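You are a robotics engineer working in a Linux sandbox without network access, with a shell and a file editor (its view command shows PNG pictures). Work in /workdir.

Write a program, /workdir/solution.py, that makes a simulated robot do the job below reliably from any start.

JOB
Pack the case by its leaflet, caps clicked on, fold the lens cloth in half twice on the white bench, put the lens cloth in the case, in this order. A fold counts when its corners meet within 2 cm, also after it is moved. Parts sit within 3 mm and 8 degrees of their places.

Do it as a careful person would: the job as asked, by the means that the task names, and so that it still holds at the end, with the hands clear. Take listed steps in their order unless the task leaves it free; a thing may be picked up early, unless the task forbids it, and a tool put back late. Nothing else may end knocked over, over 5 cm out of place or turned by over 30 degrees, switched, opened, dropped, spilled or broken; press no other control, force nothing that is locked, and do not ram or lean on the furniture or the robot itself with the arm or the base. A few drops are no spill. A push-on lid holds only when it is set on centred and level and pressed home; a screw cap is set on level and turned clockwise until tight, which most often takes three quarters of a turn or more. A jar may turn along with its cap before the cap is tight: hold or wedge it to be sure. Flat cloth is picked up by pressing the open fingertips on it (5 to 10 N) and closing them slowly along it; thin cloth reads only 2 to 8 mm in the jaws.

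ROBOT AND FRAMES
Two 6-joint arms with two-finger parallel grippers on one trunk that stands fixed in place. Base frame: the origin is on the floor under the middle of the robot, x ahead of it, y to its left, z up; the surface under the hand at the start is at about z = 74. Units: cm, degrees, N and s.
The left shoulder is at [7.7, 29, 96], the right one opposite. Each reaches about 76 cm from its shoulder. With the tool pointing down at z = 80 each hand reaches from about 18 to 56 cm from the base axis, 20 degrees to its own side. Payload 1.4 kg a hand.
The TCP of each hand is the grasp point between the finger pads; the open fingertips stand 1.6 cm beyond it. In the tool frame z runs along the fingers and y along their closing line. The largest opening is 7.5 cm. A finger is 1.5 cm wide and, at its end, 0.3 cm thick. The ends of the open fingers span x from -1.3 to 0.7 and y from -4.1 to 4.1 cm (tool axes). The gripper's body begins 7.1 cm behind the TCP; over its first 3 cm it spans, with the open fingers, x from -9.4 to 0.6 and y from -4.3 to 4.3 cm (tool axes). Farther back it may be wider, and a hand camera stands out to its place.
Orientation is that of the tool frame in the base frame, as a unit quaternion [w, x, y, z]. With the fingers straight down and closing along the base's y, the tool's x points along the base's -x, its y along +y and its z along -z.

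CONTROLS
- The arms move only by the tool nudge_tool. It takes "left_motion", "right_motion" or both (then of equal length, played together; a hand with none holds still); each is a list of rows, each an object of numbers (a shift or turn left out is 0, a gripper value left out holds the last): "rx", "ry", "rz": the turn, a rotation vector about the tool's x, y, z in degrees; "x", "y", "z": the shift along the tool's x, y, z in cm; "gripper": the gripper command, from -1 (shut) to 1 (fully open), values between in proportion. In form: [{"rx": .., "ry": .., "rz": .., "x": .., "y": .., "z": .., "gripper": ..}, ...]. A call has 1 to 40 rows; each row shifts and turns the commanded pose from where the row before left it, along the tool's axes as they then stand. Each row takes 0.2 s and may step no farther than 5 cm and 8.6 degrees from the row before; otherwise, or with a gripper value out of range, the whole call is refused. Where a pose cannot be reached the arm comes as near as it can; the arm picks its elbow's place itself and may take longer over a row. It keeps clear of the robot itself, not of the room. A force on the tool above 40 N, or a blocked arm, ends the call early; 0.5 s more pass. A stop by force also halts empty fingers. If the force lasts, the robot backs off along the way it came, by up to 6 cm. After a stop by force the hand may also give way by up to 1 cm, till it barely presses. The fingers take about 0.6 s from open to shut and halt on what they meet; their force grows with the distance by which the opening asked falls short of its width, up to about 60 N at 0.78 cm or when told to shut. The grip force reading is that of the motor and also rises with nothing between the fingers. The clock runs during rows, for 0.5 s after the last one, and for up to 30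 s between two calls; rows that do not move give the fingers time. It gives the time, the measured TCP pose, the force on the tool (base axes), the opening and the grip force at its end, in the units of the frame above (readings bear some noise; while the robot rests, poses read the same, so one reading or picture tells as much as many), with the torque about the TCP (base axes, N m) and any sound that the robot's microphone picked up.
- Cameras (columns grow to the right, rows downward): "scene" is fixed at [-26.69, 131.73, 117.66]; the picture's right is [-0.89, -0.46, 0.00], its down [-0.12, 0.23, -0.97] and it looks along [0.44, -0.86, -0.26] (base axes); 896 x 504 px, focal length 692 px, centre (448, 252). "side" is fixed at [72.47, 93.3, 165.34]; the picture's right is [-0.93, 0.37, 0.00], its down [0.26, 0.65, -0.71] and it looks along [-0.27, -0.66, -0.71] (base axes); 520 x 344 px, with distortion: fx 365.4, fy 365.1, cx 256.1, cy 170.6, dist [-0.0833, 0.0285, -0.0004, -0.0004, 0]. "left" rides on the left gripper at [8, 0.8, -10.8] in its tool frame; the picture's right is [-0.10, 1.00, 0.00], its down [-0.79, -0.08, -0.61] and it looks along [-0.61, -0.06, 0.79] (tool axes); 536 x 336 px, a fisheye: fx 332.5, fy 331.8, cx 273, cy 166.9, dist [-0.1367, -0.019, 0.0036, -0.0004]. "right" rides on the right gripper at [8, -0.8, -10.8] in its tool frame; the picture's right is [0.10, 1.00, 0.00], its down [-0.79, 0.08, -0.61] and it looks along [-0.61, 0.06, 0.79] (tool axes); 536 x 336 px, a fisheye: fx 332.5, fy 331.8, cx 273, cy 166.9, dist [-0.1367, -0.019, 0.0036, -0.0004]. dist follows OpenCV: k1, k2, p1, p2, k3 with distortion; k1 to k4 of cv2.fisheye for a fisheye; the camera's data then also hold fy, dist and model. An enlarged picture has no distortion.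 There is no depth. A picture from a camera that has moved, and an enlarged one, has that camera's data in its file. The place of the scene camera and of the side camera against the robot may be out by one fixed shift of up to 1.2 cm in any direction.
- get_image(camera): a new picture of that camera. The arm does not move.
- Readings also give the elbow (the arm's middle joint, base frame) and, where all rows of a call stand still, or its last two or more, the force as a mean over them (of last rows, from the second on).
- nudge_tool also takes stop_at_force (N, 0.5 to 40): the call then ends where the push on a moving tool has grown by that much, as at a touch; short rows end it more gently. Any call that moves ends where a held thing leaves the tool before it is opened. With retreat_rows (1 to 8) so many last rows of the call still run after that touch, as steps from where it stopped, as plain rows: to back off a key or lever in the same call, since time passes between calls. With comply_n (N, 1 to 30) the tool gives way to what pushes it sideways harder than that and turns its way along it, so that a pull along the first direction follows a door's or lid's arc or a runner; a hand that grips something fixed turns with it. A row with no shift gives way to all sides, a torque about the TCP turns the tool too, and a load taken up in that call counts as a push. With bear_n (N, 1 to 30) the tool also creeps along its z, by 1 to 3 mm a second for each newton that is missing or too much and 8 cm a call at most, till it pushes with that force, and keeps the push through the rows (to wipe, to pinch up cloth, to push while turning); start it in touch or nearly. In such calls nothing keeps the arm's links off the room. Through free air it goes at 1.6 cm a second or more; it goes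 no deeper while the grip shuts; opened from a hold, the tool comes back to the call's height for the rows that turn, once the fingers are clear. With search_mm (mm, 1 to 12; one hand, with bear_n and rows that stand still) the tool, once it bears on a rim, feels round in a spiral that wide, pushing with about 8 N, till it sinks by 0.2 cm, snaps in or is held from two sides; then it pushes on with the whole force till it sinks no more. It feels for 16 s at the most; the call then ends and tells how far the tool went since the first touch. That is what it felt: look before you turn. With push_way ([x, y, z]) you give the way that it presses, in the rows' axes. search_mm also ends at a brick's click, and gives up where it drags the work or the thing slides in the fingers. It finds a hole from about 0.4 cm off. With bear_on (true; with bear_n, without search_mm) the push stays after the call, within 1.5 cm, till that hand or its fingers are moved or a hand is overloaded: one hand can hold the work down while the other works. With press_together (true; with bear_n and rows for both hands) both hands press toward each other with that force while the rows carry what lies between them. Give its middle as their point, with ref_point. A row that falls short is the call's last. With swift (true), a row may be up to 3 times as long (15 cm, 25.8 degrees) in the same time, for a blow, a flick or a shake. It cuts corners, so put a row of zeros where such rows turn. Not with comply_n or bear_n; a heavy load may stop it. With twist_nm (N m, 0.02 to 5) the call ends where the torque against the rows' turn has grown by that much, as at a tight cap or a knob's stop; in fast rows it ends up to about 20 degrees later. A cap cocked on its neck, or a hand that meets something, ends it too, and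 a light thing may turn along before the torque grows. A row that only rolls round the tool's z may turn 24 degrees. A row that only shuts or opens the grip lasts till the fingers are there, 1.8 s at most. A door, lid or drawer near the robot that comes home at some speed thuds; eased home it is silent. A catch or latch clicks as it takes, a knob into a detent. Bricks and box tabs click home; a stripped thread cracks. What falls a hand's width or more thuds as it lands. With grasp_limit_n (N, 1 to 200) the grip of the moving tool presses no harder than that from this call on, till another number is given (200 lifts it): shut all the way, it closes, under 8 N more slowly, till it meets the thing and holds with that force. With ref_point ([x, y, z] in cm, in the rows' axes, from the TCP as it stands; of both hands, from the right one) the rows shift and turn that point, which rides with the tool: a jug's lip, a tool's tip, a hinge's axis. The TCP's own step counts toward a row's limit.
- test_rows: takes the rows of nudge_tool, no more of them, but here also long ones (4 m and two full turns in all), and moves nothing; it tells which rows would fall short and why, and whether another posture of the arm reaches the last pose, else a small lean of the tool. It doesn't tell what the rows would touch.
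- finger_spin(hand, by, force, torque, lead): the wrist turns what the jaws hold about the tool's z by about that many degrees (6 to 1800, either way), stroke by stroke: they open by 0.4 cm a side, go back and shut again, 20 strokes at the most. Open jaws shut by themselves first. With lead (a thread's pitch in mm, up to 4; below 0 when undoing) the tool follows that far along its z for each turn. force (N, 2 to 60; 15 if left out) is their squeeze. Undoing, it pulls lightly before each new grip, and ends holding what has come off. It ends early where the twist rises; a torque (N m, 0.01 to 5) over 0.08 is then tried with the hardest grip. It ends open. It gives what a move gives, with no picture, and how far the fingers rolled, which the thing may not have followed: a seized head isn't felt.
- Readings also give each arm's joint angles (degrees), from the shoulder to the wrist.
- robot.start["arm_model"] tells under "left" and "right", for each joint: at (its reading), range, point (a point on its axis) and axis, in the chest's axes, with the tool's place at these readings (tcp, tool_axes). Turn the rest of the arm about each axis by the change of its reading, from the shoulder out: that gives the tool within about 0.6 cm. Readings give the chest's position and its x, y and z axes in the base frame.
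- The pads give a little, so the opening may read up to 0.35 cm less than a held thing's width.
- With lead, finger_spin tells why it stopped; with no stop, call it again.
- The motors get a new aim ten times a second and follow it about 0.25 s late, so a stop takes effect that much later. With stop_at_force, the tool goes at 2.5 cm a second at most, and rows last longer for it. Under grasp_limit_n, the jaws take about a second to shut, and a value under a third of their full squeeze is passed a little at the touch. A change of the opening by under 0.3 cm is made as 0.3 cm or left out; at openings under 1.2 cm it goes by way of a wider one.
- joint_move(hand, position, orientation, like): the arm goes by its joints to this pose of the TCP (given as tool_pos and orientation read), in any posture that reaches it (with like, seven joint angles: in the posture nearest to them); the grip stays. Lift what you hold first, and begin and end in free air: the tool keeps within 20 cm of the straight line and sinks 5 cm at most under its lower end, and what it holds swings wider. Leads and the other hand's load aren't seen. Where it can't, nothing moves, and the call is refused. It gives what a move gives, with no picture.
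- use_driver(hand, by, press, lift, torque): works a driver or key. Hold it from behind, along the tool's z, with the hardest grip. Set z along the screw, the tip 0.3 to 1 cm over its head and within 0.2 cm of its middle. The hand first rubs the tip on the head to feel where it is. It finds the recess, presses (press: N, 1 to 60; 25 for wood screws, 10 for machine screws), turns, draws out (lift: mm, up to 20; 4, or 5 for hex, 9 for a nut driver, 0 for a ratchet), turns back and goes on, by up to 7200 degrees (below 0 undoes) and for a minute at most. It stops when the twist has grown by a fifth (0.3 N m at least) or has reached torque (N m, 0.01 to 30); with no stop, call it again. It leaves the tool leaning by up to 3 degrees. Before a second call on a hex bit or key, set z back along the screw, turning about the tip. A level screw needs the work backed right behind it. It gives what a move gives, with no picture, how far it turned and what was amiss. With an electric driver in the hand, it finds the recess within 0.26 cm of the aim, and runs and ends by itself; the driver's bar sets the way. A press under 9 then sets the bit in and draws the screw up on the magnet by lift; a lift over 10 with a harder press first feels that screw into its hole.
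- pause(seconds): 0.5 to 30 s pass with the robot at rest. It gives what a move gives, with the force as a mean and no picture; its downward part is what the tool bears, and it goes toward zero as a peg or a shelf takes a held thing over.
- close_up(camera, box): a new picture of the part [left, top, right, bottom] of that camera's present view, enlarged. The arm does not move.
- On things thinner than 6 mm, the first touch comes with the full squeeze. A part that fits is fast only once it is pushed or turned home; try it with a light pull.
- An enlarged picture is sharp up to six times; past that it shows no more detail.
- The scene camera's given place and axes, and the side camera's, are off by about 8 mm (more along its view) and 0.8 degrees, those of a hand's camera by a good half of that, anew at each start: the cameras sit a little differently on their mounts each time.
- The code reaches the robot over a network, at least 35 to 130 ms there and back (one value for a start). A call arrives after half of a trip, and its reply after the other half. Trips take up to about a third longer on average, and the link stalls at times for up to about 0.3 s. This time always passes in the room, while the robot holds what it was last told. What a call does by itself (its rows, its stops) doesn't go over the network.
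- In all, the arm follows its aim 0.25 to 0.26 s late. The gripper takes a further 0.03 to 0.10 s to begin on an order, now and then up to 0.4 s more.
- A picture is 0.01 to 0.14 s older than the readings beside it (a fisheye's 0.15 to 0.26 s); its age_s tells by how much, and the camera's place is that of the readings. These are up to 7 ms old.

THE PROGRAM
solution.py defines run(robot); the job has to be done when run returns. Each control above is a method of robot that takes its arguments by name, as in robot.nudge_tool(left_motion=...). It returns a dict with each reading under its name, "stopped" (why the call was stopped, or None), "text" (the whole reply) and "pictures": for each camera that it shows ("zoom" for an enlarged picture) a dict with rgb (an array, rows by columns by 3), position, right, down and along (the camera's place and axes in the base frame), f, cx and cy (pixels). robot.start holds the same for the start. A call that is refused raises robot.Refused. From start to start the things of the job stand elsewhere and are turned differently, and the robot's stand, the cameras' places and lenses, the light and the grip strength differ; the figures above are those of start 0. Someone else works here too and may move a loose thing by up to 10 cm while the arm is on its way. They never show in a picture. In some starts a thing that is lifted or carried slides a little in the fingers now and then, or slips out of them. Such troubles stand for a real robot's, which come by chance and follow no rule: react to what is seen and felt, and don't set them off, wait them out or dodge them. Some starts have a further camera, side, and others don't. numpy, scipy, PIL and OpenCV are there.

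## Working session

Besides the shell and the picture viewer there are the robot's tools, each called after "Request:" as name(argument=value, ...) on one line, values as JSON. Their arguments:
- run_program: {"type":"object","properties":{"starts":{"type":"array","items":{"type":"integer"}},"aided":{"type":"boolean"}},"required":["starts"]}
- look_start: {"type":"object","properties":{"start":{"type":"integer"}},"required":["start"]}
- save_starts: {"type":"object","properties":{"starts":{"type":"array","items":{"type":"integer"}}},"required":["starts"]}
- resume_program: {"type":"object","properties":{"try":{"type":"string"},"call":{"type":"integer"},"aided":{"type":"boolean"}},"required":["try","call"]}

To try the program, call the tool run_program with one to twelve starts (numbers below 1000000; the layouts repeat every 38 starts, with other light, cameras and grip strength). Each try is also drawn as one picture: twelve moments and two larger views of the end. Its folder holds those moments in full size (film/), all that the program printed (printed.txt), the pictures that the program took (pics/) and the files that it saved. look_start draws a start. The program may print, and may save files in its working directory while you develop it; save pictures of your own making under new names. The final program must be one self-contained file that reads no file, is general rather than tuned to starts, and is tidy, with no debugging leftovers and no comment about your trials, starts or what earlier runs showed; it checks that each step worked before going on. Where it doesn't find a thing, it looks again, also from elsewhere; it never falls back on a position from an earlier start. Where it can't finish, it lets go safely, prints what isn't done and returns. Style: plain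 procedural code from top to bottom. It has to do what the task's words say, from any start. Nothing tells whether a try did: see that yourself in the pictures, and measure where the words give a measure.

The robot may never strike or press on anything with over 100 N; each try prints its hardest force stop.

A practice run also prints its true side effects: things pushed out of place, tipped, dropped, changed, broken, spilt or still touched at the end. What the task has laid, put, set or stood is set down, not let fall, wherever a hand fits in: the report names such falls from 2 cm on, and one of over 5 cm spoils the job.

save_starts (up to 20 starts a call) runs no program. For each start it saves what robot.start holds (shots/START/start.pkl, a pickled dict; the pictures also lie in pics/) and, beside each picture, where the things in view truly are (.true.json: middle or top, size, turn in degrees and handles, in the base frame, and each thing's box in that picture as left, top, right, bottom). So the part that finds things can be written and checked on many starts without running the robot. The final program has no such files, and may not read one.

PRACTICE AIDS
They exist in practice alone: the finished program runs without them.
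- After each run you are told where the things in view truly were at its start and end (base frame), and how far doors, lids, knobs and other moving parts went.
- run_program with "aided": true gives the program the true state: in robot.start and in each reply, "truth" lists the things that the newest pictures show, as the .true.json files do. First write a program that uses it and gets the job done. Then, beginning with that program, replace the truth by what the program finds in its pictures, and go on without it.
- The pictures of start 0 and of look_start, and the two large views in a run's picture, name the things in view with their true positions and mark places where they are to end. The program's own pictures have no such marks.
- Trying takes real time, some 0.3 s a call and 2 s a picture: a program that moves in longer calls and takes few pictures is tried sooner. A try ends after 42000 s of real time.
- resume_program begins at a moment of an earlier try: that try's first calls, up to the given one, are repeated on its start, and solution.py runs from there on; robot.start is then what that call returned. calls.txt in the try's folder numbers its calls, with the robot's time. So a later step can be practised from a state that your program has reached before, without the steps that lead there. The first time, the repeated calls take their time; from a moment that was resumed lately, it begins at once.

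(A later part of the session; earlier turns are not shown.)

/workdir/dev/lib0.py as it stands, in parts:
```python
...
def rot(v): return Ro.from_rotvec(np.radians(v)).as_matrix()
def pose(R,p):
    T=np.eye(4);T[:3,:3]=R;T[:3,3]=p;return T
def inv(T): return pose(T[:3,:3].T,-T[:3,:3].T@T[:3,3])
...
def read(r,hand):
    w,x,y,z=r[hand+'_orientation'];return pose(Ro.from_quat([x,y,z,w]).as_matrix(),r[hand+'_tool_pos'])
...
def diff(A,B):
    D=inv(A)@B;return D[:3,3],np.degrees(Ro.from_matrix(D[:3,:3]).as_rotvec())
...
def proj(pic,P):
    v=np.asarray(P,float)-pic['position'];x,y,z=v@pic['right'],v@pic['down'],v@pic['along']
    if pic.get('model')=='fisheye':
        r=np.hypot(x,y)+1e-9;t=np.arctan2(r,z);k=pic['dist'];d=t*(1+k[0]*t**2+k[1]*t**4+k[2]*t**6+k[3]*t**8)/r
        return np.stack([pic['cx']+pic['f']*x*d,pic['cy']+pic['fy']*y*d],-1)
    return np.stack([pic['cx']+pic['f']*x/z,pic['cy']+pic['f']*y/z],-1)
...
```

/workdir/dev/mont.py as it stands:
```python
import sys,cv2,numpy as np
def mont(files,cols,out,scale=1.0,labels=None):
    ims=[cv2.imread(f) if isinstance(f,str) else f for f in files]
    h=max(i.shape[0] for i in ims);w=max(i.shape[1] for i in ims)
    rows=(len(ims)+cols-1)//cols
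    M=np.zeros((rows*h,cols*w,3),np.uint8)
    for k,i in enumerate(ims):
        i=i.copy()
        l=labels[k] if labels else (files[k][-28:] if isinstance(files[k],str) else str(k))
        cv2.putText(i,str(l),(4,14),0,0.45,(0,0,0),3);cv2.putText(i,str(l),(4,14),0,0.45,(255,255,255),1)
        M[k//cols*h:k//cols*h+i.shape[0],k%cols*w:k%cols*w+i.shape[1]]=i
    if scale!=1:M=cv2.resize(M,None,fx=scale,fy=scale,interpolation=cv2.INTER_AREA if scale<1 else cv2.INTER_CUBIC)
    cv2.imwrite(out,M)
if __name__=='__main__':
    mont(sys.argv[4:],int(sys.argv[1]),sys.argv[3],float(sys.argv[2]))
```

Request:
run_program(starts=[4,35], aided=true)

```text
start 4: the program ran to its end; ended at 10 s after 28 calls; force stops 0; side effects: none; picture: runs/009_start4/film.png
truly, at the start (base frame, cm): polish tin middle [31.2, -34.3, 75.6], turned -82.0 degrees; eye loupe middle [37.9, -22.4, 75.8], turned -93.0 degrees; lens brush middle [37.7, -28.2, 77.8], turned 51.0 degrees; dust blower middle [34.0, -43.2, 78.6], turned 106.0 degrees; swab tube middle [38.0, -8.8, 77.5], turned -84.0 degrees; lens cleaner middle [29.7, -26.4, 78.1], turned -116.0 degrees; cleaner cap middle [36.3, -3.0, 75.3], turned 171.0 degrees; swab cap middle [28.4, -4.0, 74.7], turned -64.0 degrees; polish cap middle [29.4, -19.3, 74.6], turned -78.0 degrees; lens cloth middle [47.6, 25.7, 74.0], its own corners [[33.2, 40.5, 74.1], [32.8, 12.4, 74.1], [61.1, 11.4, 74.1], [61.6, 39.5, 74.1]], 100% lying open; white bench top [59.0, -1.5, 74.0], turned -90.0 degrees; case top [53.0, -25.9, 74.5], turned -90.0 degrees; blue case middle [53.0, -19.5, 75.2], turned -90.0 degrees
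truly, at the end (base frame, cm): polish tin middle [31.2, -34.3, 75.6], turned -82.0 degrees; eye loupe middle [37.9, -22.4, 75.8], turned -93.0 degrees; lens brush middle [37.7, -28.2, 77.8], turned 51.0 degrees; dust blower middle [34.0, -43.2, 78.6], turned 106.0 degrees; swab tube middle [38.0, -8.8, 77.5], turned -84.0 degrees; lens cleaner middle [29.7, -26.4, 78.1], turned -116.0 degrees; cleaner cap middle [36.3, -3.0, 75.3], turned 171.0 degrees; swab cap middle [28.4, -4.0, 74.7], turned -64.0 degrees; polish cap middle [29.4, -19.3, 74.6], turned -78.0 degrees; lens cloth middle [47.6, 25.7, 74.0], its own corners [[33.2, 40.5, 74.1], [32.8, 12.4, 74.1], [61.1, 11.4, 74.1], [61.6, 39.5, 74.1]], 100% lying open; white bench top [59.0, -1.5, 74.0], turned -90.0 degrees; case top [53.0, -25.9, 74.5], turned -90.0 degrees; blue case middle [53.0, -19.5, 75.2], turned -90.0 degrees; leaflet middle [78.7, -11.6, 87.3], turned -82.0 degrees
jm right t 3.9 pos [ 44.81 -13.51  89.24] err [-0.19 -0.01  0.04] dq [-0.14 -0.5   0.71 -0.21 -0.49  0.51] F [-7.0, -3.6, -1.0] w 7.52 0.0
None
 right t 4.7 pos [ 44.8  -13.52  89.24] err [-0.2  -0.02  0.04] dq [-0.24 -0.5   0.71 -0.21 -0.49  0.51] F [-3.6, -1.1, -1.0] w 7.52 0.0
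jm right t 5.8 pos [ 44.8  -13.52  89.24] err [-0.2  -0.02  0.04] dq [-0.24 -0.5   0.71 -0.21 -0.49  0.51] F [-3.0, -1.4, -1.8] w 7.52 0.1
None
 right t 6.6 pos [ 44.8  -13.52  89.24] err [-0.2  -0.02  0.04] dq [-0.24 -0.5   0.71 -0.21 -0.49  0.51] F [-3.4, -1.8, -0.2] w 7.52 0.1
jm right t 7.8 pos [ 49.11 -17.29  87.65] err [0.11 0.21 0.45] dq [ 0.11 -0.86  0.46 -0.5  -0.1   0.31] F [-13.0, -3.5, -1.5] w 7.52 0.1
None
 right t 8.6 pos [ 49.2  -17.27  87.72] err [0.2  0.23 0.52] dq [ 0.21 -0.86  0.26 -0.6   0.    0.31] F [-6.4, -2.9, -1.3] w 7.52 0.0
jm right t 9.6 pos [ 49.07 -17.31  87.96] err [0.07 0.19 0.26] dq [ 0.21 -0.68  0.64 -0.66  0.    0.31] F [-10.3, -2.7, -1.7] w 7.52 0.0
None
 right t 10.4 pos [ 49.11 -17.27  88.03] err [0.11 0.23 0.33] dq [ 0.21 -0.68  0.34 -0.56  0.    0.31] F [-7.3, -2.0, -1.5] w 7.52 0.2

start 35: the program ran to its end; ended at 9 s after 28 calls; force stops 0; side effects: none; picture: runs/009_start35/film.png
truly, at the start (base frame, cm): polish tin middle [42.4, -46.5, 75.6], turned -84.0 degrees; eye loupe middle [34.4, -21.3, 75.8], turned -54.0 degrees; lens brush middle [31.7, 1.8, 77.8], turned -61.0 degrees; dust blower middle [31.6, -42.0, 78.6], turned 90.0 degrees; swab tube middle [38.7, -5.6, 77.5], turned -95.0 degrees; lens cleaner middle [35.1, -28.4, 78.1], turned 59.0 degrees; cleaner cap middle [28.1, -3.3, 75.3], turned -80.0 degrees; swab cap middle [30.6, -13.3, 74.7], turned 41.0 degrees; polish cap middle [27.3, -26.2, 74.6], turned -177.0 degrees; lens cloth middle [53.5, 21.8, 74.0], its own corners [[36.6, 33.7, 74.1], [41.5, 6.0, 74.1], [69.5, 10.3, 74.1], [64.7, 38.0, 74.1]], 100% lying open; white bench top [59.0, -1.5, 74.0], turned -90.0 degrees; case top [53.0, -25.9, 74.5], turned -90.0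 degrees; blue case middle [53.0, -19.5, 75.2], turned -90.0 degrees
truly, at the end (base frame, cm): polish tin middle [42.4, -46.5, 75.6], turned -84.0 degrees; eye loupe middle [34.4, -21.3, 75.8], turned -54.0 degrees; lens brush middle [31.7, 1.8, 77.8], turned -61.0 degrees; dust blower middle [31.6, -42.0, 78.6], turned 90.0 degrees; swab tube middle [38.7, -5.6, 77.5], turned -95.0 degrees; lens cleaner middle [35.1, -28.4, 78.1], turned 59.0 degrees; cleaner cap middle [28.1, -3.3, 75.3], turned -80.0 degrees; swab cap middle [30.6, -13.3, 74.7], turned 41.0 degrees; polish cap middle [27.3, -26.2, 74.6], turned -177.0 degrees; lens cloth middle [53.5, 21.8, 74.0], its own corners [[36.6, 33.7, 74.1], [41.5, 6.0, 74.1], [69.5, 10.3, 74.1], [64.7, 38.0, 74.1]], 100% lying open; white bench top [59.0, -1.5, 74.0], turned -90.0 degrees; case top [53.0, -25.9, 74.5], turned -90.0 degrees; blue case middle [53.0, -19.5, 75.2], turned -90.0 degrees; leaflet middle [77.2, -19.0, 87.3], turned -94.0 degrees
jm right t 2.8 pos [ 44.63 -13.71  89.35] err [-0.37 -0.21  0.15] dq [-0.34 -0.5   0.51  0.59 -0.59  0.51] F [-7.4, -3.7, -1.6] w 7.49 0.0
None
 right t 3.6 pos [ 44.64 -13.71  89.37] err [-0.36 -0.21  0.17] dq [-0.34 -0.5   0.51  0.59 -0.69  0.51] F [-4.3, -2.7, -0.8] w 7.49 0.0
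jm right t 4.5 pos [ 44.64 -13.71  89.37] err [-0.36 -0.21  0.17] dq [-0.34 -0.5   0.51  0.59 -0.69  0.51] F [-4.7, -1.7, -0.5] w 7.49 0.1
None
 right t 5.2 pos [ 44.64 -13.71  89.37] err [-0.36 -0.21  0.17] dq [-0.34 -0.5   0.51  0.59 -0.69  0.51] F [-3.5, -1.3, -1.3] w 7.49 0.0
jm right t 6.3 pos [ 49.24 -17.26  87.9 ] err [0.24 0.24 0.7 ] dq [ 0.21 -1.36  0.76 -1.    0.1   0.51] F [-11.4, -3.9, -1.4] w 7.49 0.0
None
 right t 7.0 pos [ 49.06 -17.36  87.59] err [0.06 0.14 0.39] dq [ 0.11 -0.86  0.56 -0.5   0.1   0.41] F [-6.3, -2.0, -0.6] w 7.49 0.0
jm right t 7.9 pos [ 49.07 -17.37  88.03] err [0.07 0.13 0.33] dq [ 0.11 -0.78  0.54 -0.56  0.1   0.31] F [-6.1, -1.2, -2.4] w 7.49 0.1
None
 right t 8.7 pos [ 49.1  -17.34  88.  ] err [0.1  0.16 0.3 ] dq [ 0.11 -0.68  0.54 -0.66  0.1   0.31] F [-6.9, -2.1, -1.0] w 7.49 0.0
```

```bash
cd /workdir/dev; cat > g1.py <<'E'
from lib0 import *
from mont import mont
for run,out in (('009_start35','a'),('009_start4','b')):
  D=pickle.load(open(f'../runs/{run}/d.pkl','rb'));ims=[];L=[]
  for n in ['polish tin','eye loupe','lens brush','dust blower','swab tube','lens cleaner','cleaner cap','swab cap','polish cap']:
    t,p=D[n];c=np.array(t['centre']);v=c-p['position'];u=np.cross(v,[0,0,1]);u/=np.linalg.norm(u)
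    K=60;a,b=np.meshgrid((np.arange(384)-192)/K,(380-np.arange(760))/K)
    P=c+a[...,None]*u+b[...,None]*[0,0,1];m=proj(p,P).astype(np.float32)
    im=cv2.remap(p['rgb'][...,::-1],m[...,0],m[...,1],cv2.INTER_CUBIC)
    im=(255*(im/255.)**0.6).astype(np.uint8)
    ims.append(im);L.append(n+' el %.1f'%np.degrees(np.arcsin(-v[2]/np.linalg.norm(v))))
  mont(ims,5,f'../v/{out}.png',labels=L)
E
python3 g1.py
```

```text
(no output)
```

View /workdir/v/a.png

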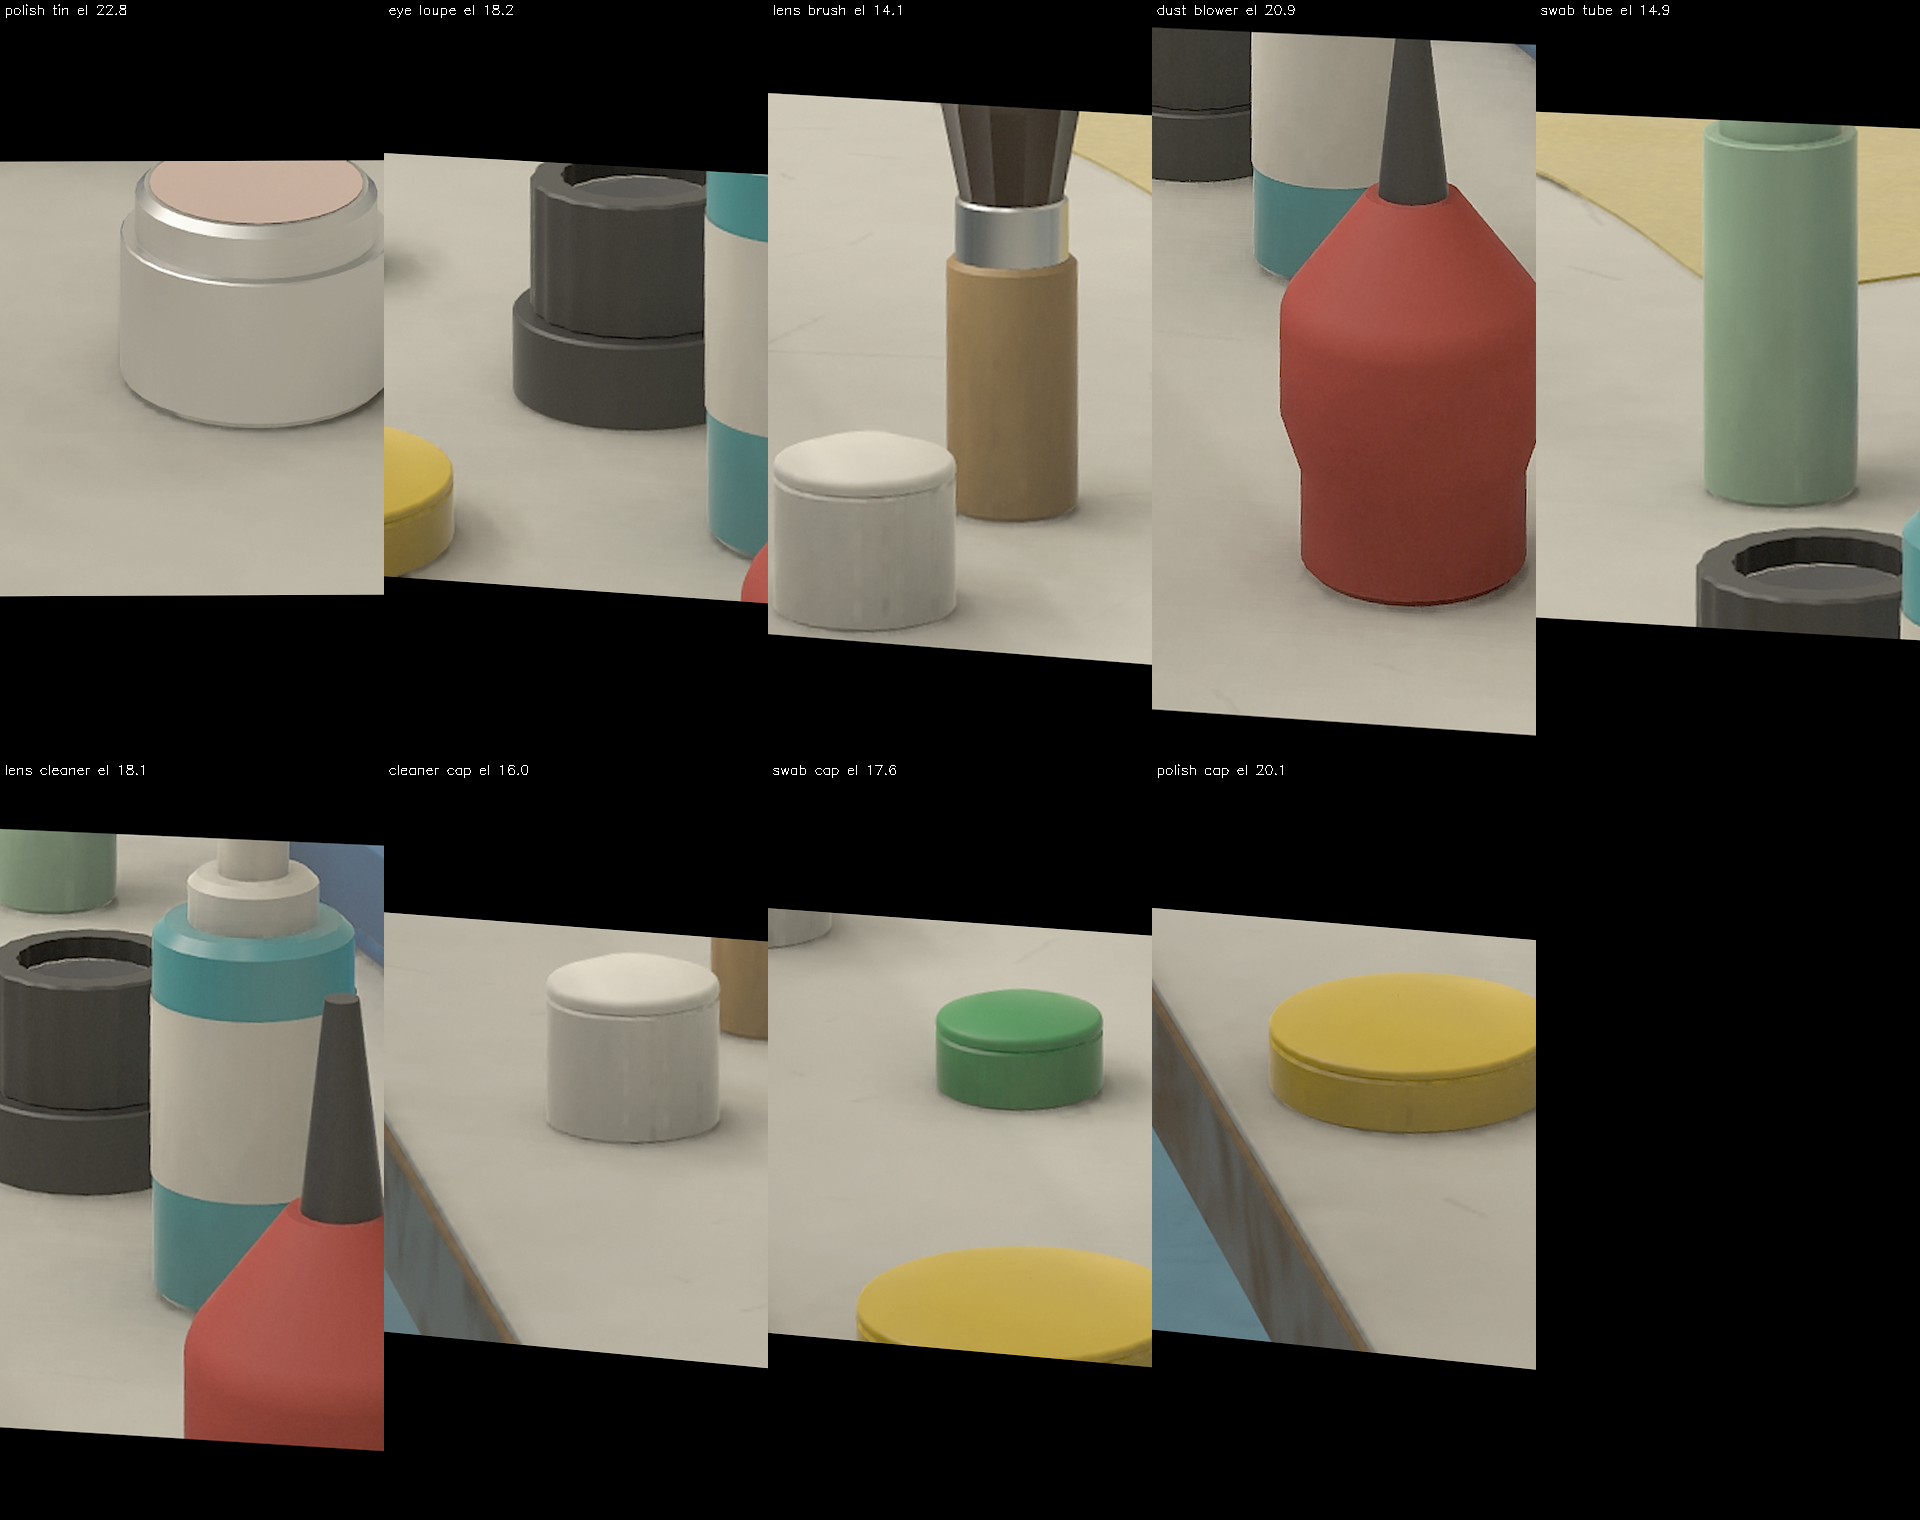

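```bash
cd /workdir/dev; python3 - <<'E'
from lib0 import *
from mont import mont
D=pickle.load(open('../runs/009_start4/d.pkl','rb'))
b=lambda im:(255*(im[...,::-1]/255.)**0.6).astype(np.uint8)
mont([b(D[k][1]['rgb']) for k in ('hand0','handw0','hand2')],3,'../v/a.png')
mont([b(D[k][1]['rgb']) for k in ('foam','blue case','leaf','robot')],2,'../v/b.png')
E
```

```text
(no output)
```

View /workdir/v/a.png

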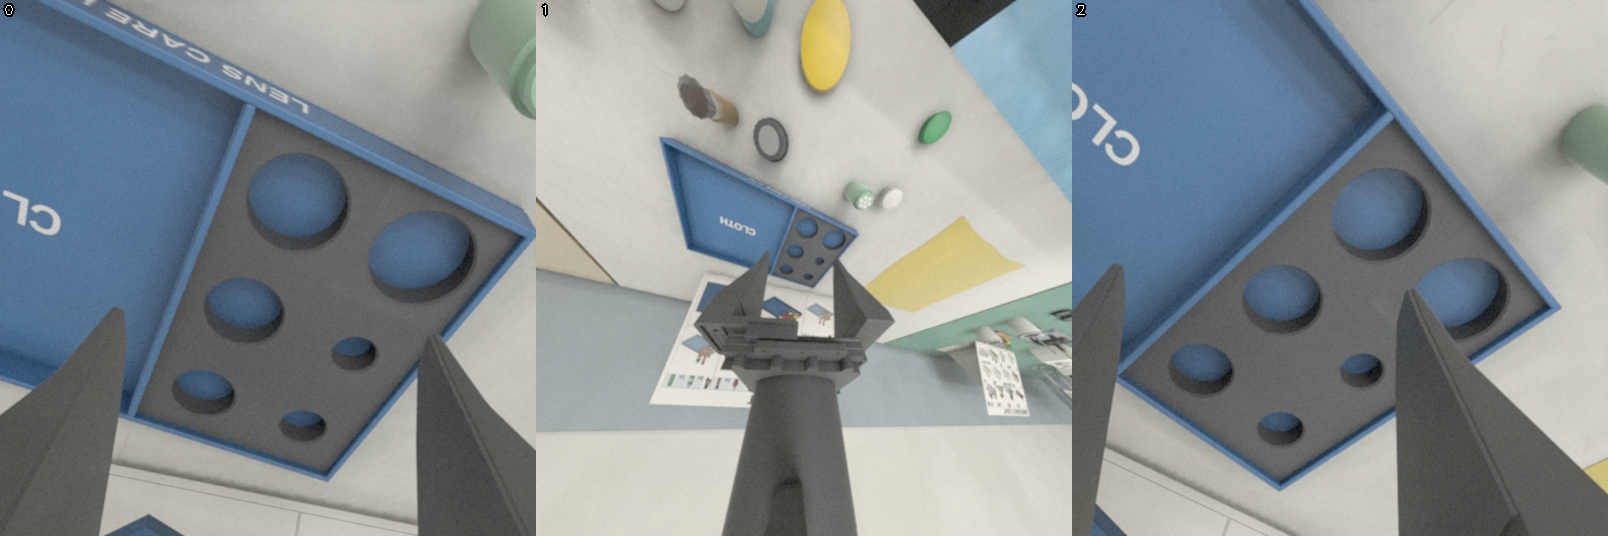

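View /workdir/v/b.png

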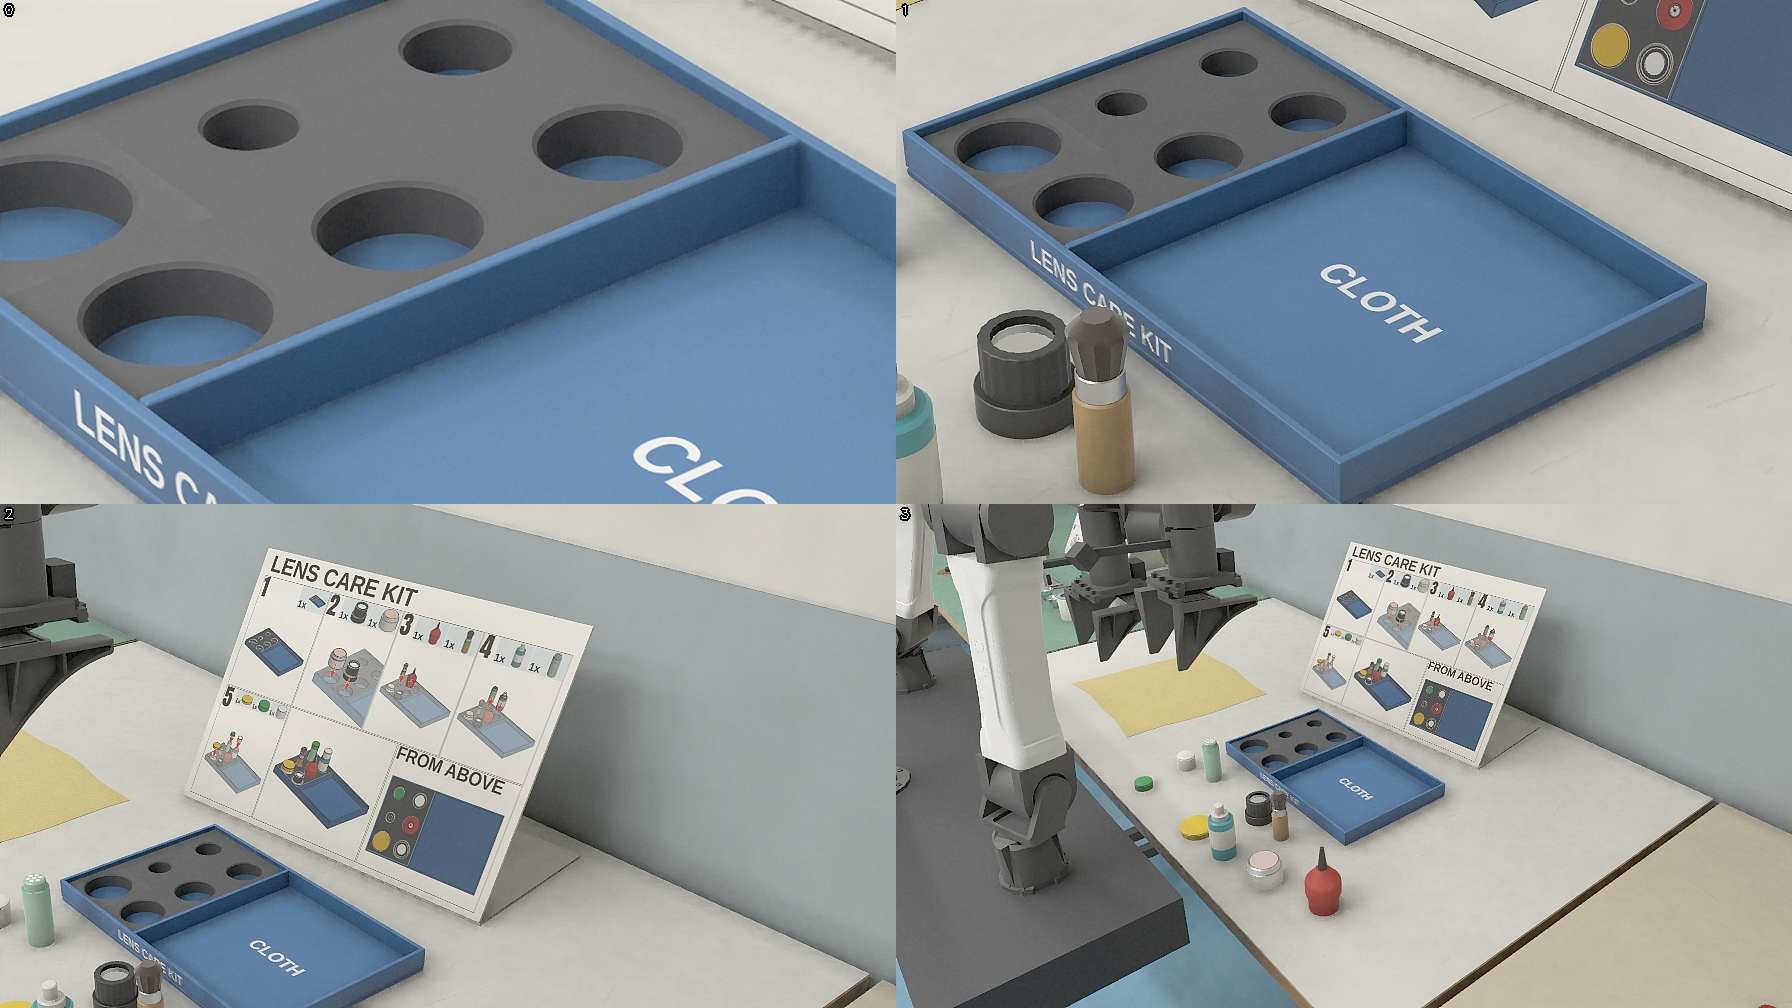

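```bash
cd /workdir/dev; cat > g2.py <<'E'
from lib0 import *
from scipy.optimize import least_squares
D=pickle.load(open('../runs/009_start4/d.pkl','rb'))
p=dict(D['blue case'][1]);c=np.array([53,-19.5,74.])
def moved(p,x):
    R=rot(x[:3]);o=dict(p);o['position']=p['position']+x[3:]
    for k in('right','down','along'):o[k]=R@p[k]
    return o
P=c+np.array([[9.7,16.1,2.4],[-9.7,16.1,2.4],[-9.7,-16.1,2.4],[9.7,-16.1,2.4],[9.7,-16.1,0]])
U=np.array([[348,7.5],[6.5,131],[444,462.5],[810.5,283],[808,326]])
s=least_squares(lambda x:np.r_[(proj(moved(p,x),P)-U).ravel(),x*0.3],np.zeros(6));print(s.x,s.fun)
q=moved(p,s.x)
def rect(q,z,K=50):
    a,b=np.meshgrid(17-np.arange(18*K)/K,10.5-np.arange(21*K)/K)
    m=proj(q,c+np.stack([b,a,0*a+z],-1)).astype(np.float32)
    im=cv2.remap(q['rgb'][...,::-1],m[...,0],m[...,1],cv2.INTER_CUBIC)
    return (255*(im/255.)**0.5).astype(np.uint8)
f=moved(D['foam'][1],s.x)
cv2.imwrite('../v/a.png',np.hstack([rect(q,2.4),rect(f,1.9)]))
E
python3 g2.py
```

```text
[-0.05  0.23 -1.24 -0.24 -1.47 -0.21] [ 0.19 -0.64 -0.03  0.52  0.22 -0.27  0.19 -2.24 -0.57  2.63 -0.02  0.07 -0.37 -0.07 -0.44 -0.06]
```

View /workdir/v/a.png

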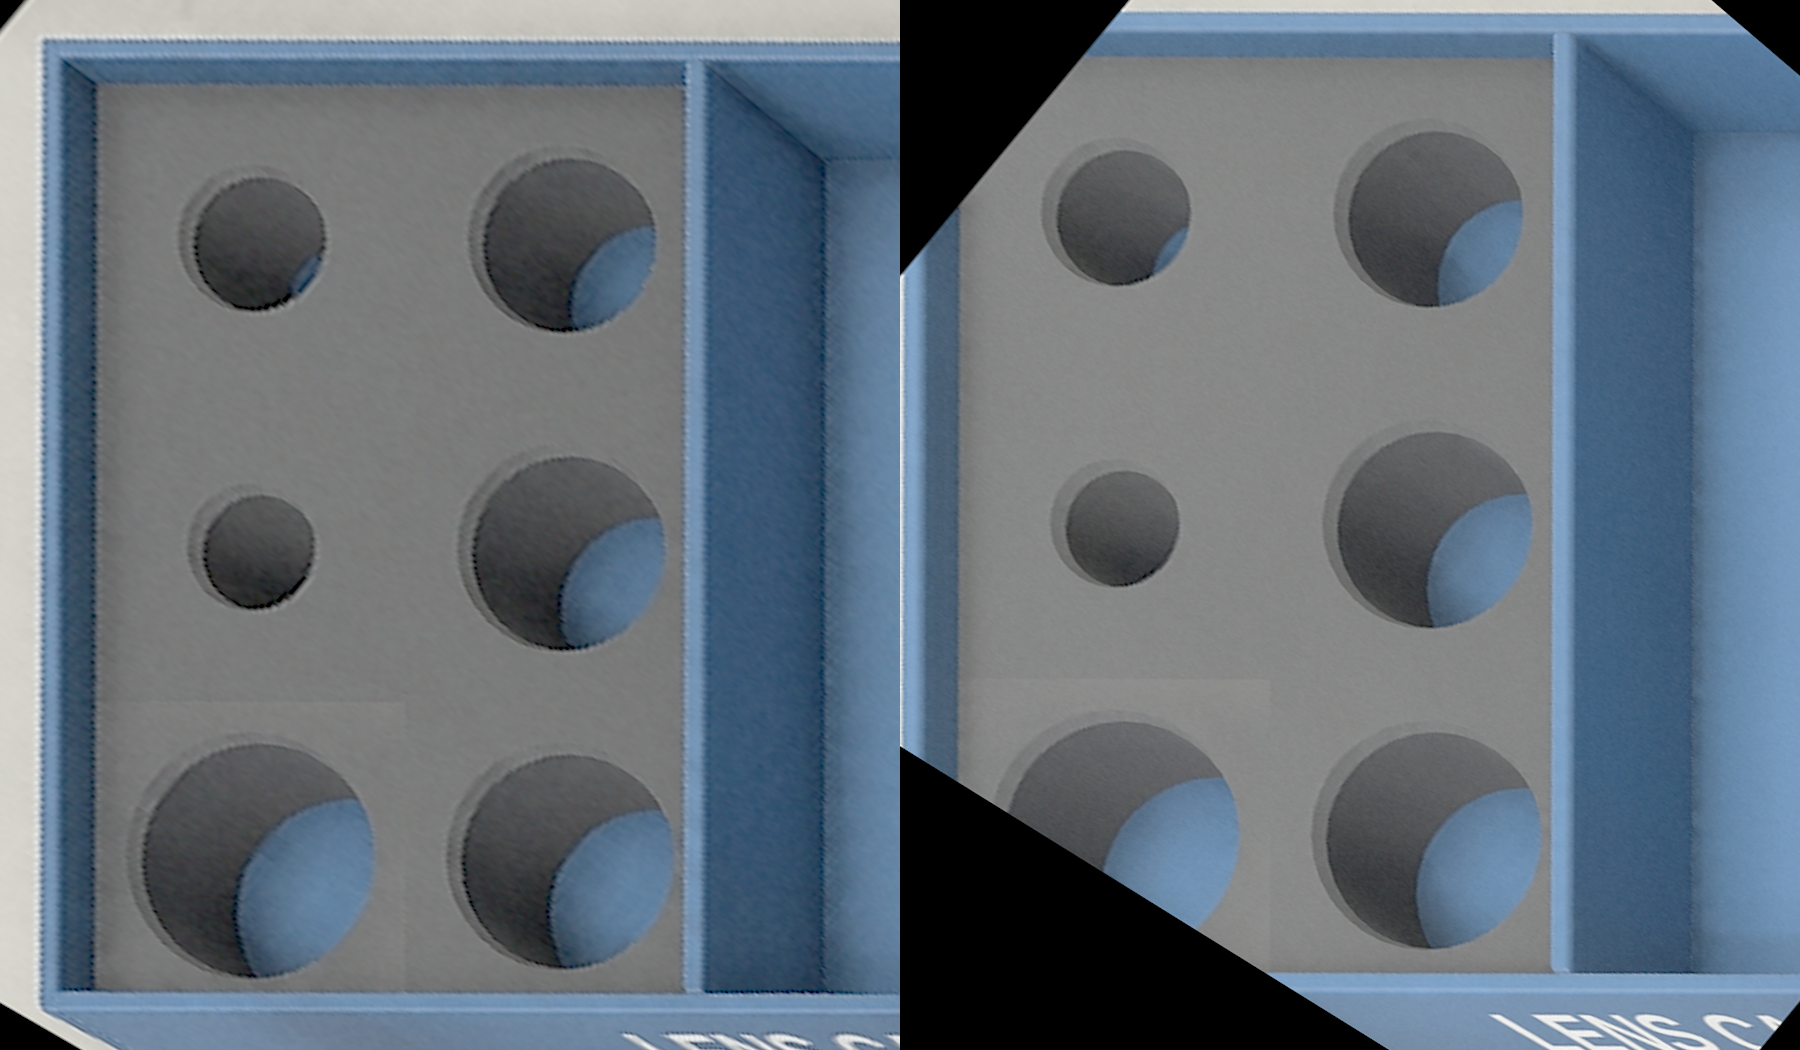

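```bash
cd /workdir/dev; cat > vis0.py <<'E'
from lib0 import *
POCKET={'tin':(-6.2,12.6,2.3),'loupe':(-6.2,6.4,2.1),'brush':(0,12.6,1.1),'blower':(0,6.4,1.9),'swab':(6.2,12.6,1.3),'cleaner':(6.2,6.4,1.7)}
COL={'table':(1,1,1),'blue':(.17,.38,.68),'foam':(.3,.3,.31),'finger':(.2,.2,.2)}
MAT=list(COL);RGB=np.array([COL[m] for m in MAT],float);M={m:i for i,m in enumerate(MAT)}
def app(T,P): return np.asarray(P,float)@T[:3,:3].T+T[:3,3]
def view(pic):
    rgb=pic['rgb'].astype(np.float32)
    lo,hi=rgb.min(2),rgb.max(2);ok=(lo>0.6*hi)&(hi>40)
    ok&=hi>=np.percentile(hi[ok],60)
    c={'T':pose(np.array([pic['right'],pic['down'],pic['along']]).T,pic['position']),'f':np.array([pic['f'],pic.get('fy',pic['f'])]),'c':np.array([pic['cx'],pic['cy']]),'k':pic.get('dist') if pic.get('model')=='fisheye' else None}
    c['T'][:3,:3]=Ro.from_matrix(c['T'][:3,:3]).as_matrix()
    c['im']=rgb/np.median(rgb[ok],0);return c
def bend(c,t):
    if c['k'] is None: return np.tan(np.minimum(t,1.45))
    k=c['k'];t=np.minimum(t,1.35);return t*(1+k[0]*t**2+k[1]*t**4+k[2]*t**6+k[3]*t**8)
def pix(c,V):
    r=np.hypot(V[...,0],V[...,1])+1e-9
    return c['c']+c['f']*V[...,:2]*(bend(c,np.arctan2(r,V[...,2]))/r)[...,None]
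def project(c,P): return pix(c,app(inv(c['T']),P))
def rays(c,U):
    n=(U-c['c'])/c['f'];d=np.linalg.norm(n,axis=-1)+1e-9;ts=np.linspace(0,1.35,400);t=np.interp(d,bend(c,ts),ts)
    return np.concatenate([n*(np.sin(t)/d)[...,None],np.cos(t)[...,None]],-1)@c['T'][:3,:3].T
def slab(o,d,N,b):
    num=b-N@o;den=d@N.T;t=num/np.where(abs(den)<1e-9,1e-9,den)
    a=np.where(den<0,t,0).max(-1);e=np.where(den>=0,t,np.inf).min(-1)
    return np.where(a<e,a,np.inf)
def hit_case(o,d):
    t=slab(o,d,np.r_[np.eye(3),-np.eye(3)],np.array([9.7,16.1,2.4,9.7,16.1,0]))
    at=lambda z:o[:2]+d[:,:2]*((z-o[2])/d[:,2:])
    foam=(abs(at(2.4)-[0,9.5])<[9.3,6.2]).all(1)&(abs(at(FZ)-[0,9.5])<[9.3,6.2]).all(1)&np.isfinite(t)
    m=np.where(foam,M['foam'],M['blue'])
    for x,y,r in POCKET.values():
        m[foam&(np.linalg.norm(at(FZ-.1)-[x,y],axis=1)<r+CL)&(np.linalg.norm(at(FL)-[x,y],axis=1)<r+CL)]=M['blue']
    return t,m
FZ,FL,CL=1.9,.4,.09
def seg(a,b,step=.5):
    a,b=np.array(a,float),np.array(b,float);n=max(2,int(np.linalg.norm(b-a)/step))
    return np.c_[a+(b-a)*((np.arange(n)+.5)/n)[:,None],np.tile((b-a)/np.linalg.norm(b-a),(n,1))]
def ring(x,y,z,r,step=.3):
    n=max(8,int(2*np.pi*r/step));a=np.arange(n)*2*np.pi/n
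    return np.c_[x+r*np.cos(a),y+r*np.sin(a),z+0*a,-np.sin(a),np.cos(a),0*a]
def case_edges():
    E=[];K=[]
    for k,(y0,y1,x,z) in enumerate(((-16.1,16.1,9.7,2.4),(-16.1,16.1,9.7,0),(3.3,15.7,9.3,2.4),(3.3,15.7,9.3,FZ))):
        C=[(-x,y0,z),(x,y0,z),(x,y1,z),(-x,y1,z)]
        for i in range(4):E.append(seg(C[i-1],C[i]));K+=[k]*len(E[-1])
    for x,y,r in POCKET.values():
        for k,z in ((4,FZ-.1),(5,FL)):E.append(ring(x,y,z,r+CL));K+=[k]*len(E[-1])
    return np.vstack(E),np.array(K)
from scipy.spatial import ConvexHull
def finger_hulls(w):
    H=[]
    for s in (1,-1):
        P=np.array([[x,s*(w/2+y),z] for z,xs,ys in ((1.8,(.9,-1.0),(-.15,.5)),(-7.3,(1.,-9.6),(-.15,2.9))) for x in xs for y in ys]);H.append(ConvexHull(P).equations)
    H.append(ConvexHull([[x,y,z] for x in (1,-9.5) for y in (-7,7) for z in (-6,-12)]).equations)
    return H
def label(c,U,Tc,tool,w):
    d=rays(c,U);o=c['T'][:3,3];t,m=hit_case(app(inv(Tc),o),d@Tc[:3,:3]);m[~np.isfinite(t)]=M['table']
    for H in finger_hulls(w):
        m[np.isfinite(slab(app(inv(tool),o),d@tool[:3,:3],H[:,:3],-H[:,3]))]=-1
    h,wd=c['im'].shape[:2];m[(U<3).any(1)|(U>[wd-4,h-4]).any(1)|(np.linalg.norm((U-c['c'])/c['f'],axis=1)>.88)]=-1
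    return m
def sample(c,U):
    U=U.astype(np.float32);return cv2.remap(c['im'],U[...,0],U[...,1],cv2.INTER_LINEAR,borderMode=cv2.BORDER_REPLICATE)
def fit_case(c,Tc,tool,w,dbg=None):
    E,K=case_edges();G=inv(c['T'])@tool
    for L in (30,30,16,10,5,3,3):
        tool=c['T']@G
        P=app(Tc,E[:,:3]);U=project(c,P);n=project(c,app(Tc,E[:,:3]+.01*E[:,3:]))-U;n=n[:,::-1]*[1,-1]/(np.linalg.norm(n,axis=1)[:,None]+1e-12)
        a,b=label(c,U-.15*n,Tc,tool,w),label(c,U+.15*n,Tc,tool,w)
        ok=(a!=b)&(a>=0)&(b>=0)&(label(c,U-2.5*n,Tc,tool,w)==a)&(label(c,U+2.5*n,Tc,tool,w)==b)
        P,U,n,a,b,k=P[ok],U[ok],n[ok],a[ok],b[ok],K[ok]
        s=np.arange(-L-2,L+2.01,.5);prof=sample(c,U[:,None]+s[None,:,None]*n[:,None])
        A,B=prof[:,:-8],prof[:,8:];s=s[4:-4]
        dirn=RGB[b]-RGB[a];gr=np.einsum('nsk,nk->ns',prof[:,6:-2]-prof[:,2:-6],dirn)/(dirn**2).sum(1)[:,None]
        like=np.exp(-(((A-RGB[a][:,None])**2).sum(-1)+((B-RGB[b][:,None])**2).sum(-1))/(2*.45**2))
        i=np.argmax(np.minimum(gr,.6)*like*np.exp(-.5*(s/L)**2) if L>5 else gr,1);r=np.arange(len(i));i=np.clip(i,1,len(s)-2)
        y0,y1,y2=gr[r,i-1],gr[r,i],gr[r,i+1];e=s[i]+.5*np.clip(.5*(y0-y2)/np.minimum(y0-2*y1+y2,-1e-6),-1,1)
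        good=y1>.2
        V=app(inv(c['T']),P);J=[]
        for d in np.eye(6)*.01: J.append(((pix(c,app(pose(rot(d[3:]),d[:3]),V))-U)*n).sum(1)/.01)
        J=np.array(J).T;x=np.zeros(6)
        for it in range(8):
            wt=good/(1+((e-J@x)/(.15*L+.2))**2)**(1 if it<4 else 2);x=np.linalg.solve(J.T@(J*wt[:,None])+np.eye(6)*(L*L*.05),J.T@(wt*e))
        c['T']=c['T']@inv(pose(rot(x[3:]),x[:3]))
    res=e-J@x;inl=good&(abs(res)<1)
    c['H']=J[inl].T@J[inl]
    c['res']=[(np.median((res*np.where(b==M['blue'],1,-1))[inl&(k==j)]) if (inl&(k==j)).sum()>5 else np.nan) for j in range(6)]
    if dbg is not None:
        im=cv2.resize((np.clip(c['im'][...,::-1],0,1.2)/1.2)**.7*255,None,fx=2,fy=2).astype(np.uint8)
        for u,g in zip(U,inl): cv2.circle(im,(int(u[0]*2+1),int(u[1]*2+1)),1,(0,255,0) if g else (0,0,255),-1)
        dbg.append(im)
    return inl.sum(),len(inl),res[inl].std()
if __name__=='__main__':
    import glob
    from mont import mont
    OUT={}
    for f in sorted(glob.glob('../runs/008_*/d.pkl')):
        D,log,tr=pickle.load(open(f,'rb'));cc=[t['centre'] for t in tr if t['name']=='blue case'][0];Tc=pose(np.eye(3),[cc[0],cc[1],74]);dbg=[];O=[]
        for h,T,r,pic in D:
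            c=view(pic);T0=c['T'].copy();q=fit_case(c,Tc,read(r,h),r[h+'_width'],dbg)
            O.append((h,T,r,T0,c['T'],c['H'],q,c['res']))
            tl=read(r,h);d=diff(tl,c['T']@inv(T0)@tl)
            if '_start4' in f: print(h,q[0],q[1],round(q[2],2),d[0],d[1],np.array(c['res']))
        OUT[f]=O;print(f,np.nanmedian([o[7] for o in O],0),np.array([o[6][0]/o[6][1] for o in O]))
    pickle.dump(OUT,open('cal.pkl','wb'))
    mont([dbg[i] for i in (0,3,16,20)],2,'../v/a.png',.9)
E
python3 vis0.py
```

```text
../runs/008_start2/d.pkl [ 0.09  0.06  0.2   0.54  0.15 -0.11] [0.6  0.56 0.63 0.59 0.58 0.62 0.58 0.58 0.56 0.53 0.52 0.61 0.57 0.59 0.62 0.63 0.67 0.65 0.64 0.64 0.68 0.69 0.7  0.6  0.65 0.6  0.63 0.66]
../runs/008_start21/d.pkl [ 0.09  0.06  0.32  0.5  -0.05 -0.11] [0.6  0.6  0.68 0.55 0.53 0.64 0.5  0.7  0.62 0.6  0.69 0.55 0.55 0.64 0.69 0.64 0.61 0.65 0.69 0.65 0.63 0.72 0.67 0.62 0.68 0.65 0.64 0.69]
../runs/008_start3/d.pkl [ 0.06  0.12  0.25  0.34  0.02 -0.11] [0.55 0.55 0.51 0.61 0.56 0.61 0.53 0.45 0.6  0.56 0.57 0.57 0.43 0.6  0.55 0.61 0.66 0.55 0.58 0.66 0.64 0.6  0.56 0.6  0.58 0.65 0.55 0.55]
right 223 383 0.35 [0.66 0.02 0.28] [-0.97  4.95  0.97] [ 0.26   nan  0.07  0.14  0.07 -0.15]
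right 220 401 0.47 [-0.2  -0.15  0.82] [4.83 0.63 0.36] [0.13 0.34 0.03 0.69  nan 0.05]
right 245 419 0.44 [ 0.87 -0.17  0.29] [1.43 4.56 0.68] [ 0.22   nan  0.28   nan  0.7  -0.33]
right 181 339 0.37 [-0.08 -0.39  0.87] [ 4.03  0.99 -1.28] [ 0.09  0.15   nan   nan   nan -0.12]
right 197 369 0.37 [0.49 0.41 0.31] [-1.7   4.73  0.94] [ 0.19   nan  0.06  0.65 -0.16 -0.2 ]
right 212 339 0.39 [0.48 0.55 0.53] [-1.99  4.22  2.  ] [ 0.07   nan  0.1   0.49 -0.03 -0.27]
right 236 389 0.39 [0.38 0.64 0.33] [-2.42  3.86  1.78] [ 0.13  0.52  0.03  0.54 -0.17 -0.11]
right 219 413 0.37 [-0.14 -0.34  0.9 ] [ 4.4   1.44 -0.79] [0.06 0.06  nan 0.72 0.34 0.04]
right 186 345 0.37 [-0.12  0.14  0.72] [ 4.74  0.94 -0.8 ] [0.06  nan  nan 0.17  nan 0.  ]
right 207 390 0.37 [0.25 0.03 0.26] [0.88 4.87 0.26] [ 0.08  0.4   0.2    nan  0.33 -0.13]
right 306 492 0.4 [ 0.02 -0.31  0.45] [ 3.58  3.17 -0.04] [ 0.06  0.1   0.93  0.12   nan -0.11]
right 240 411 0.43 [-0.14  0.03  0.64] [ 4.52  1.87 -0.29] [0.09 0.19 0.28 0.55  nan 0.  ]
right 171 345 0.39 [-0.3  -0.38  1.04] [ 4.47  0.29 -1.22] [ 0.08  0.22  0.15   nan   nan -0.07]
right 223 417 0.42 [-0.13  0.02  0.64] [ 4.33  2.96 -0.27] [0.07 0.58 0.17 0.2   nan 0.03]
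left 265 386 0.37 [1.33 0.7  0.26] [-0.84  2.44 -0.41] [ 0.09  0.01  0.7    nan -0.09 -0.41]
left 262 374 0.31 [ 1.52 -0.03  0.12] [ 1.3   1.92 -1.56] [ 0.07  0.03  0.15  0.08 -0.26 -0.28]
left 262 430 0.36 [1.34 0.63 0.29] [ 0.24  2.54 -1.1 ] [ 0.14  0.05  0.48   nan -0.06 -0.3 ]
left 271 385 0.29 [1.25 0.73 0.69] [-1.57  1.86  0.31] [ 0.09 -0.01  0.06  0.16   nan -0.35]
left 274 404 0.35 [1.19 0.6  0.48] [-1.36  1.96  0.09] [ 0.09  0.05  0.25   nan  0.06 -0.27]
left 240 397 0.44 [0.87 1.06 1.02] [-1.27  1.28  0.4 ] [ 0.19  0.04   nan  0.54 -0.38 -0.08]
left 251 380 0.36 [1.41 0.51 0.54] [-0.84  2.32 -0.18] [ 0.15 -0.    0.68   nan -0.07 -0.23]
left 240 374 0.29 [ 1.55 -0.2  -0.07] [ 1.75  1.47 -1.82] [ 0.04 -0.03   nan   nan -0.37 -0.34]
left 257 356 0.38 [1.55 0.74 0.39] [-0.74  2.56 -0.21] [ 0.06  0.04  0.66   nan -0.08 -0.42]
left 262 425 0.38 [1.54 0.35 0.18] [ 0.46  2.51 -1.11] [ 0.08  0.03  0.71   nan -0.27 -0.44]
left 230 355 0.33 [ 1.58 -0.2  -0.02] [ 1.5   1.4  -1.93] [ 0.05  0.05  0.76   nan   nan -0.4 ]
left 299 437 0.42 [1.43 0.63 0.33] [ 0.11  2.42 -0.99] [ 0.17  0.06  0.88   nan  0.18 -0.24]
left 239 355 0.32 [1.62 0.16 0.15] [ 0.42  2.53 -1.17] [ 0.07  0.02  0.92   nan -0.17 -0.31]
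left 272 383 0.37 [1.54 0.55 0.25] [-0.51  2.54 -0.37] [ 0.07  0.05  0.67   nan -0.11 -0.29]
../runs/008_start4/d.pkl [ 0.08  0.05  0.28  0.49 -0.08 -0.24] [0.58 0.55 0.58 0.53 0.53 0.63 0.61 0.53 0.54 0.53 0.62 0.58 0.5  0.53 0.69 0.7  0.61 0.7  0.68 0.6  0.66 0.64 0.72 0.62 0.65 0.68 0.67 0.71]
```

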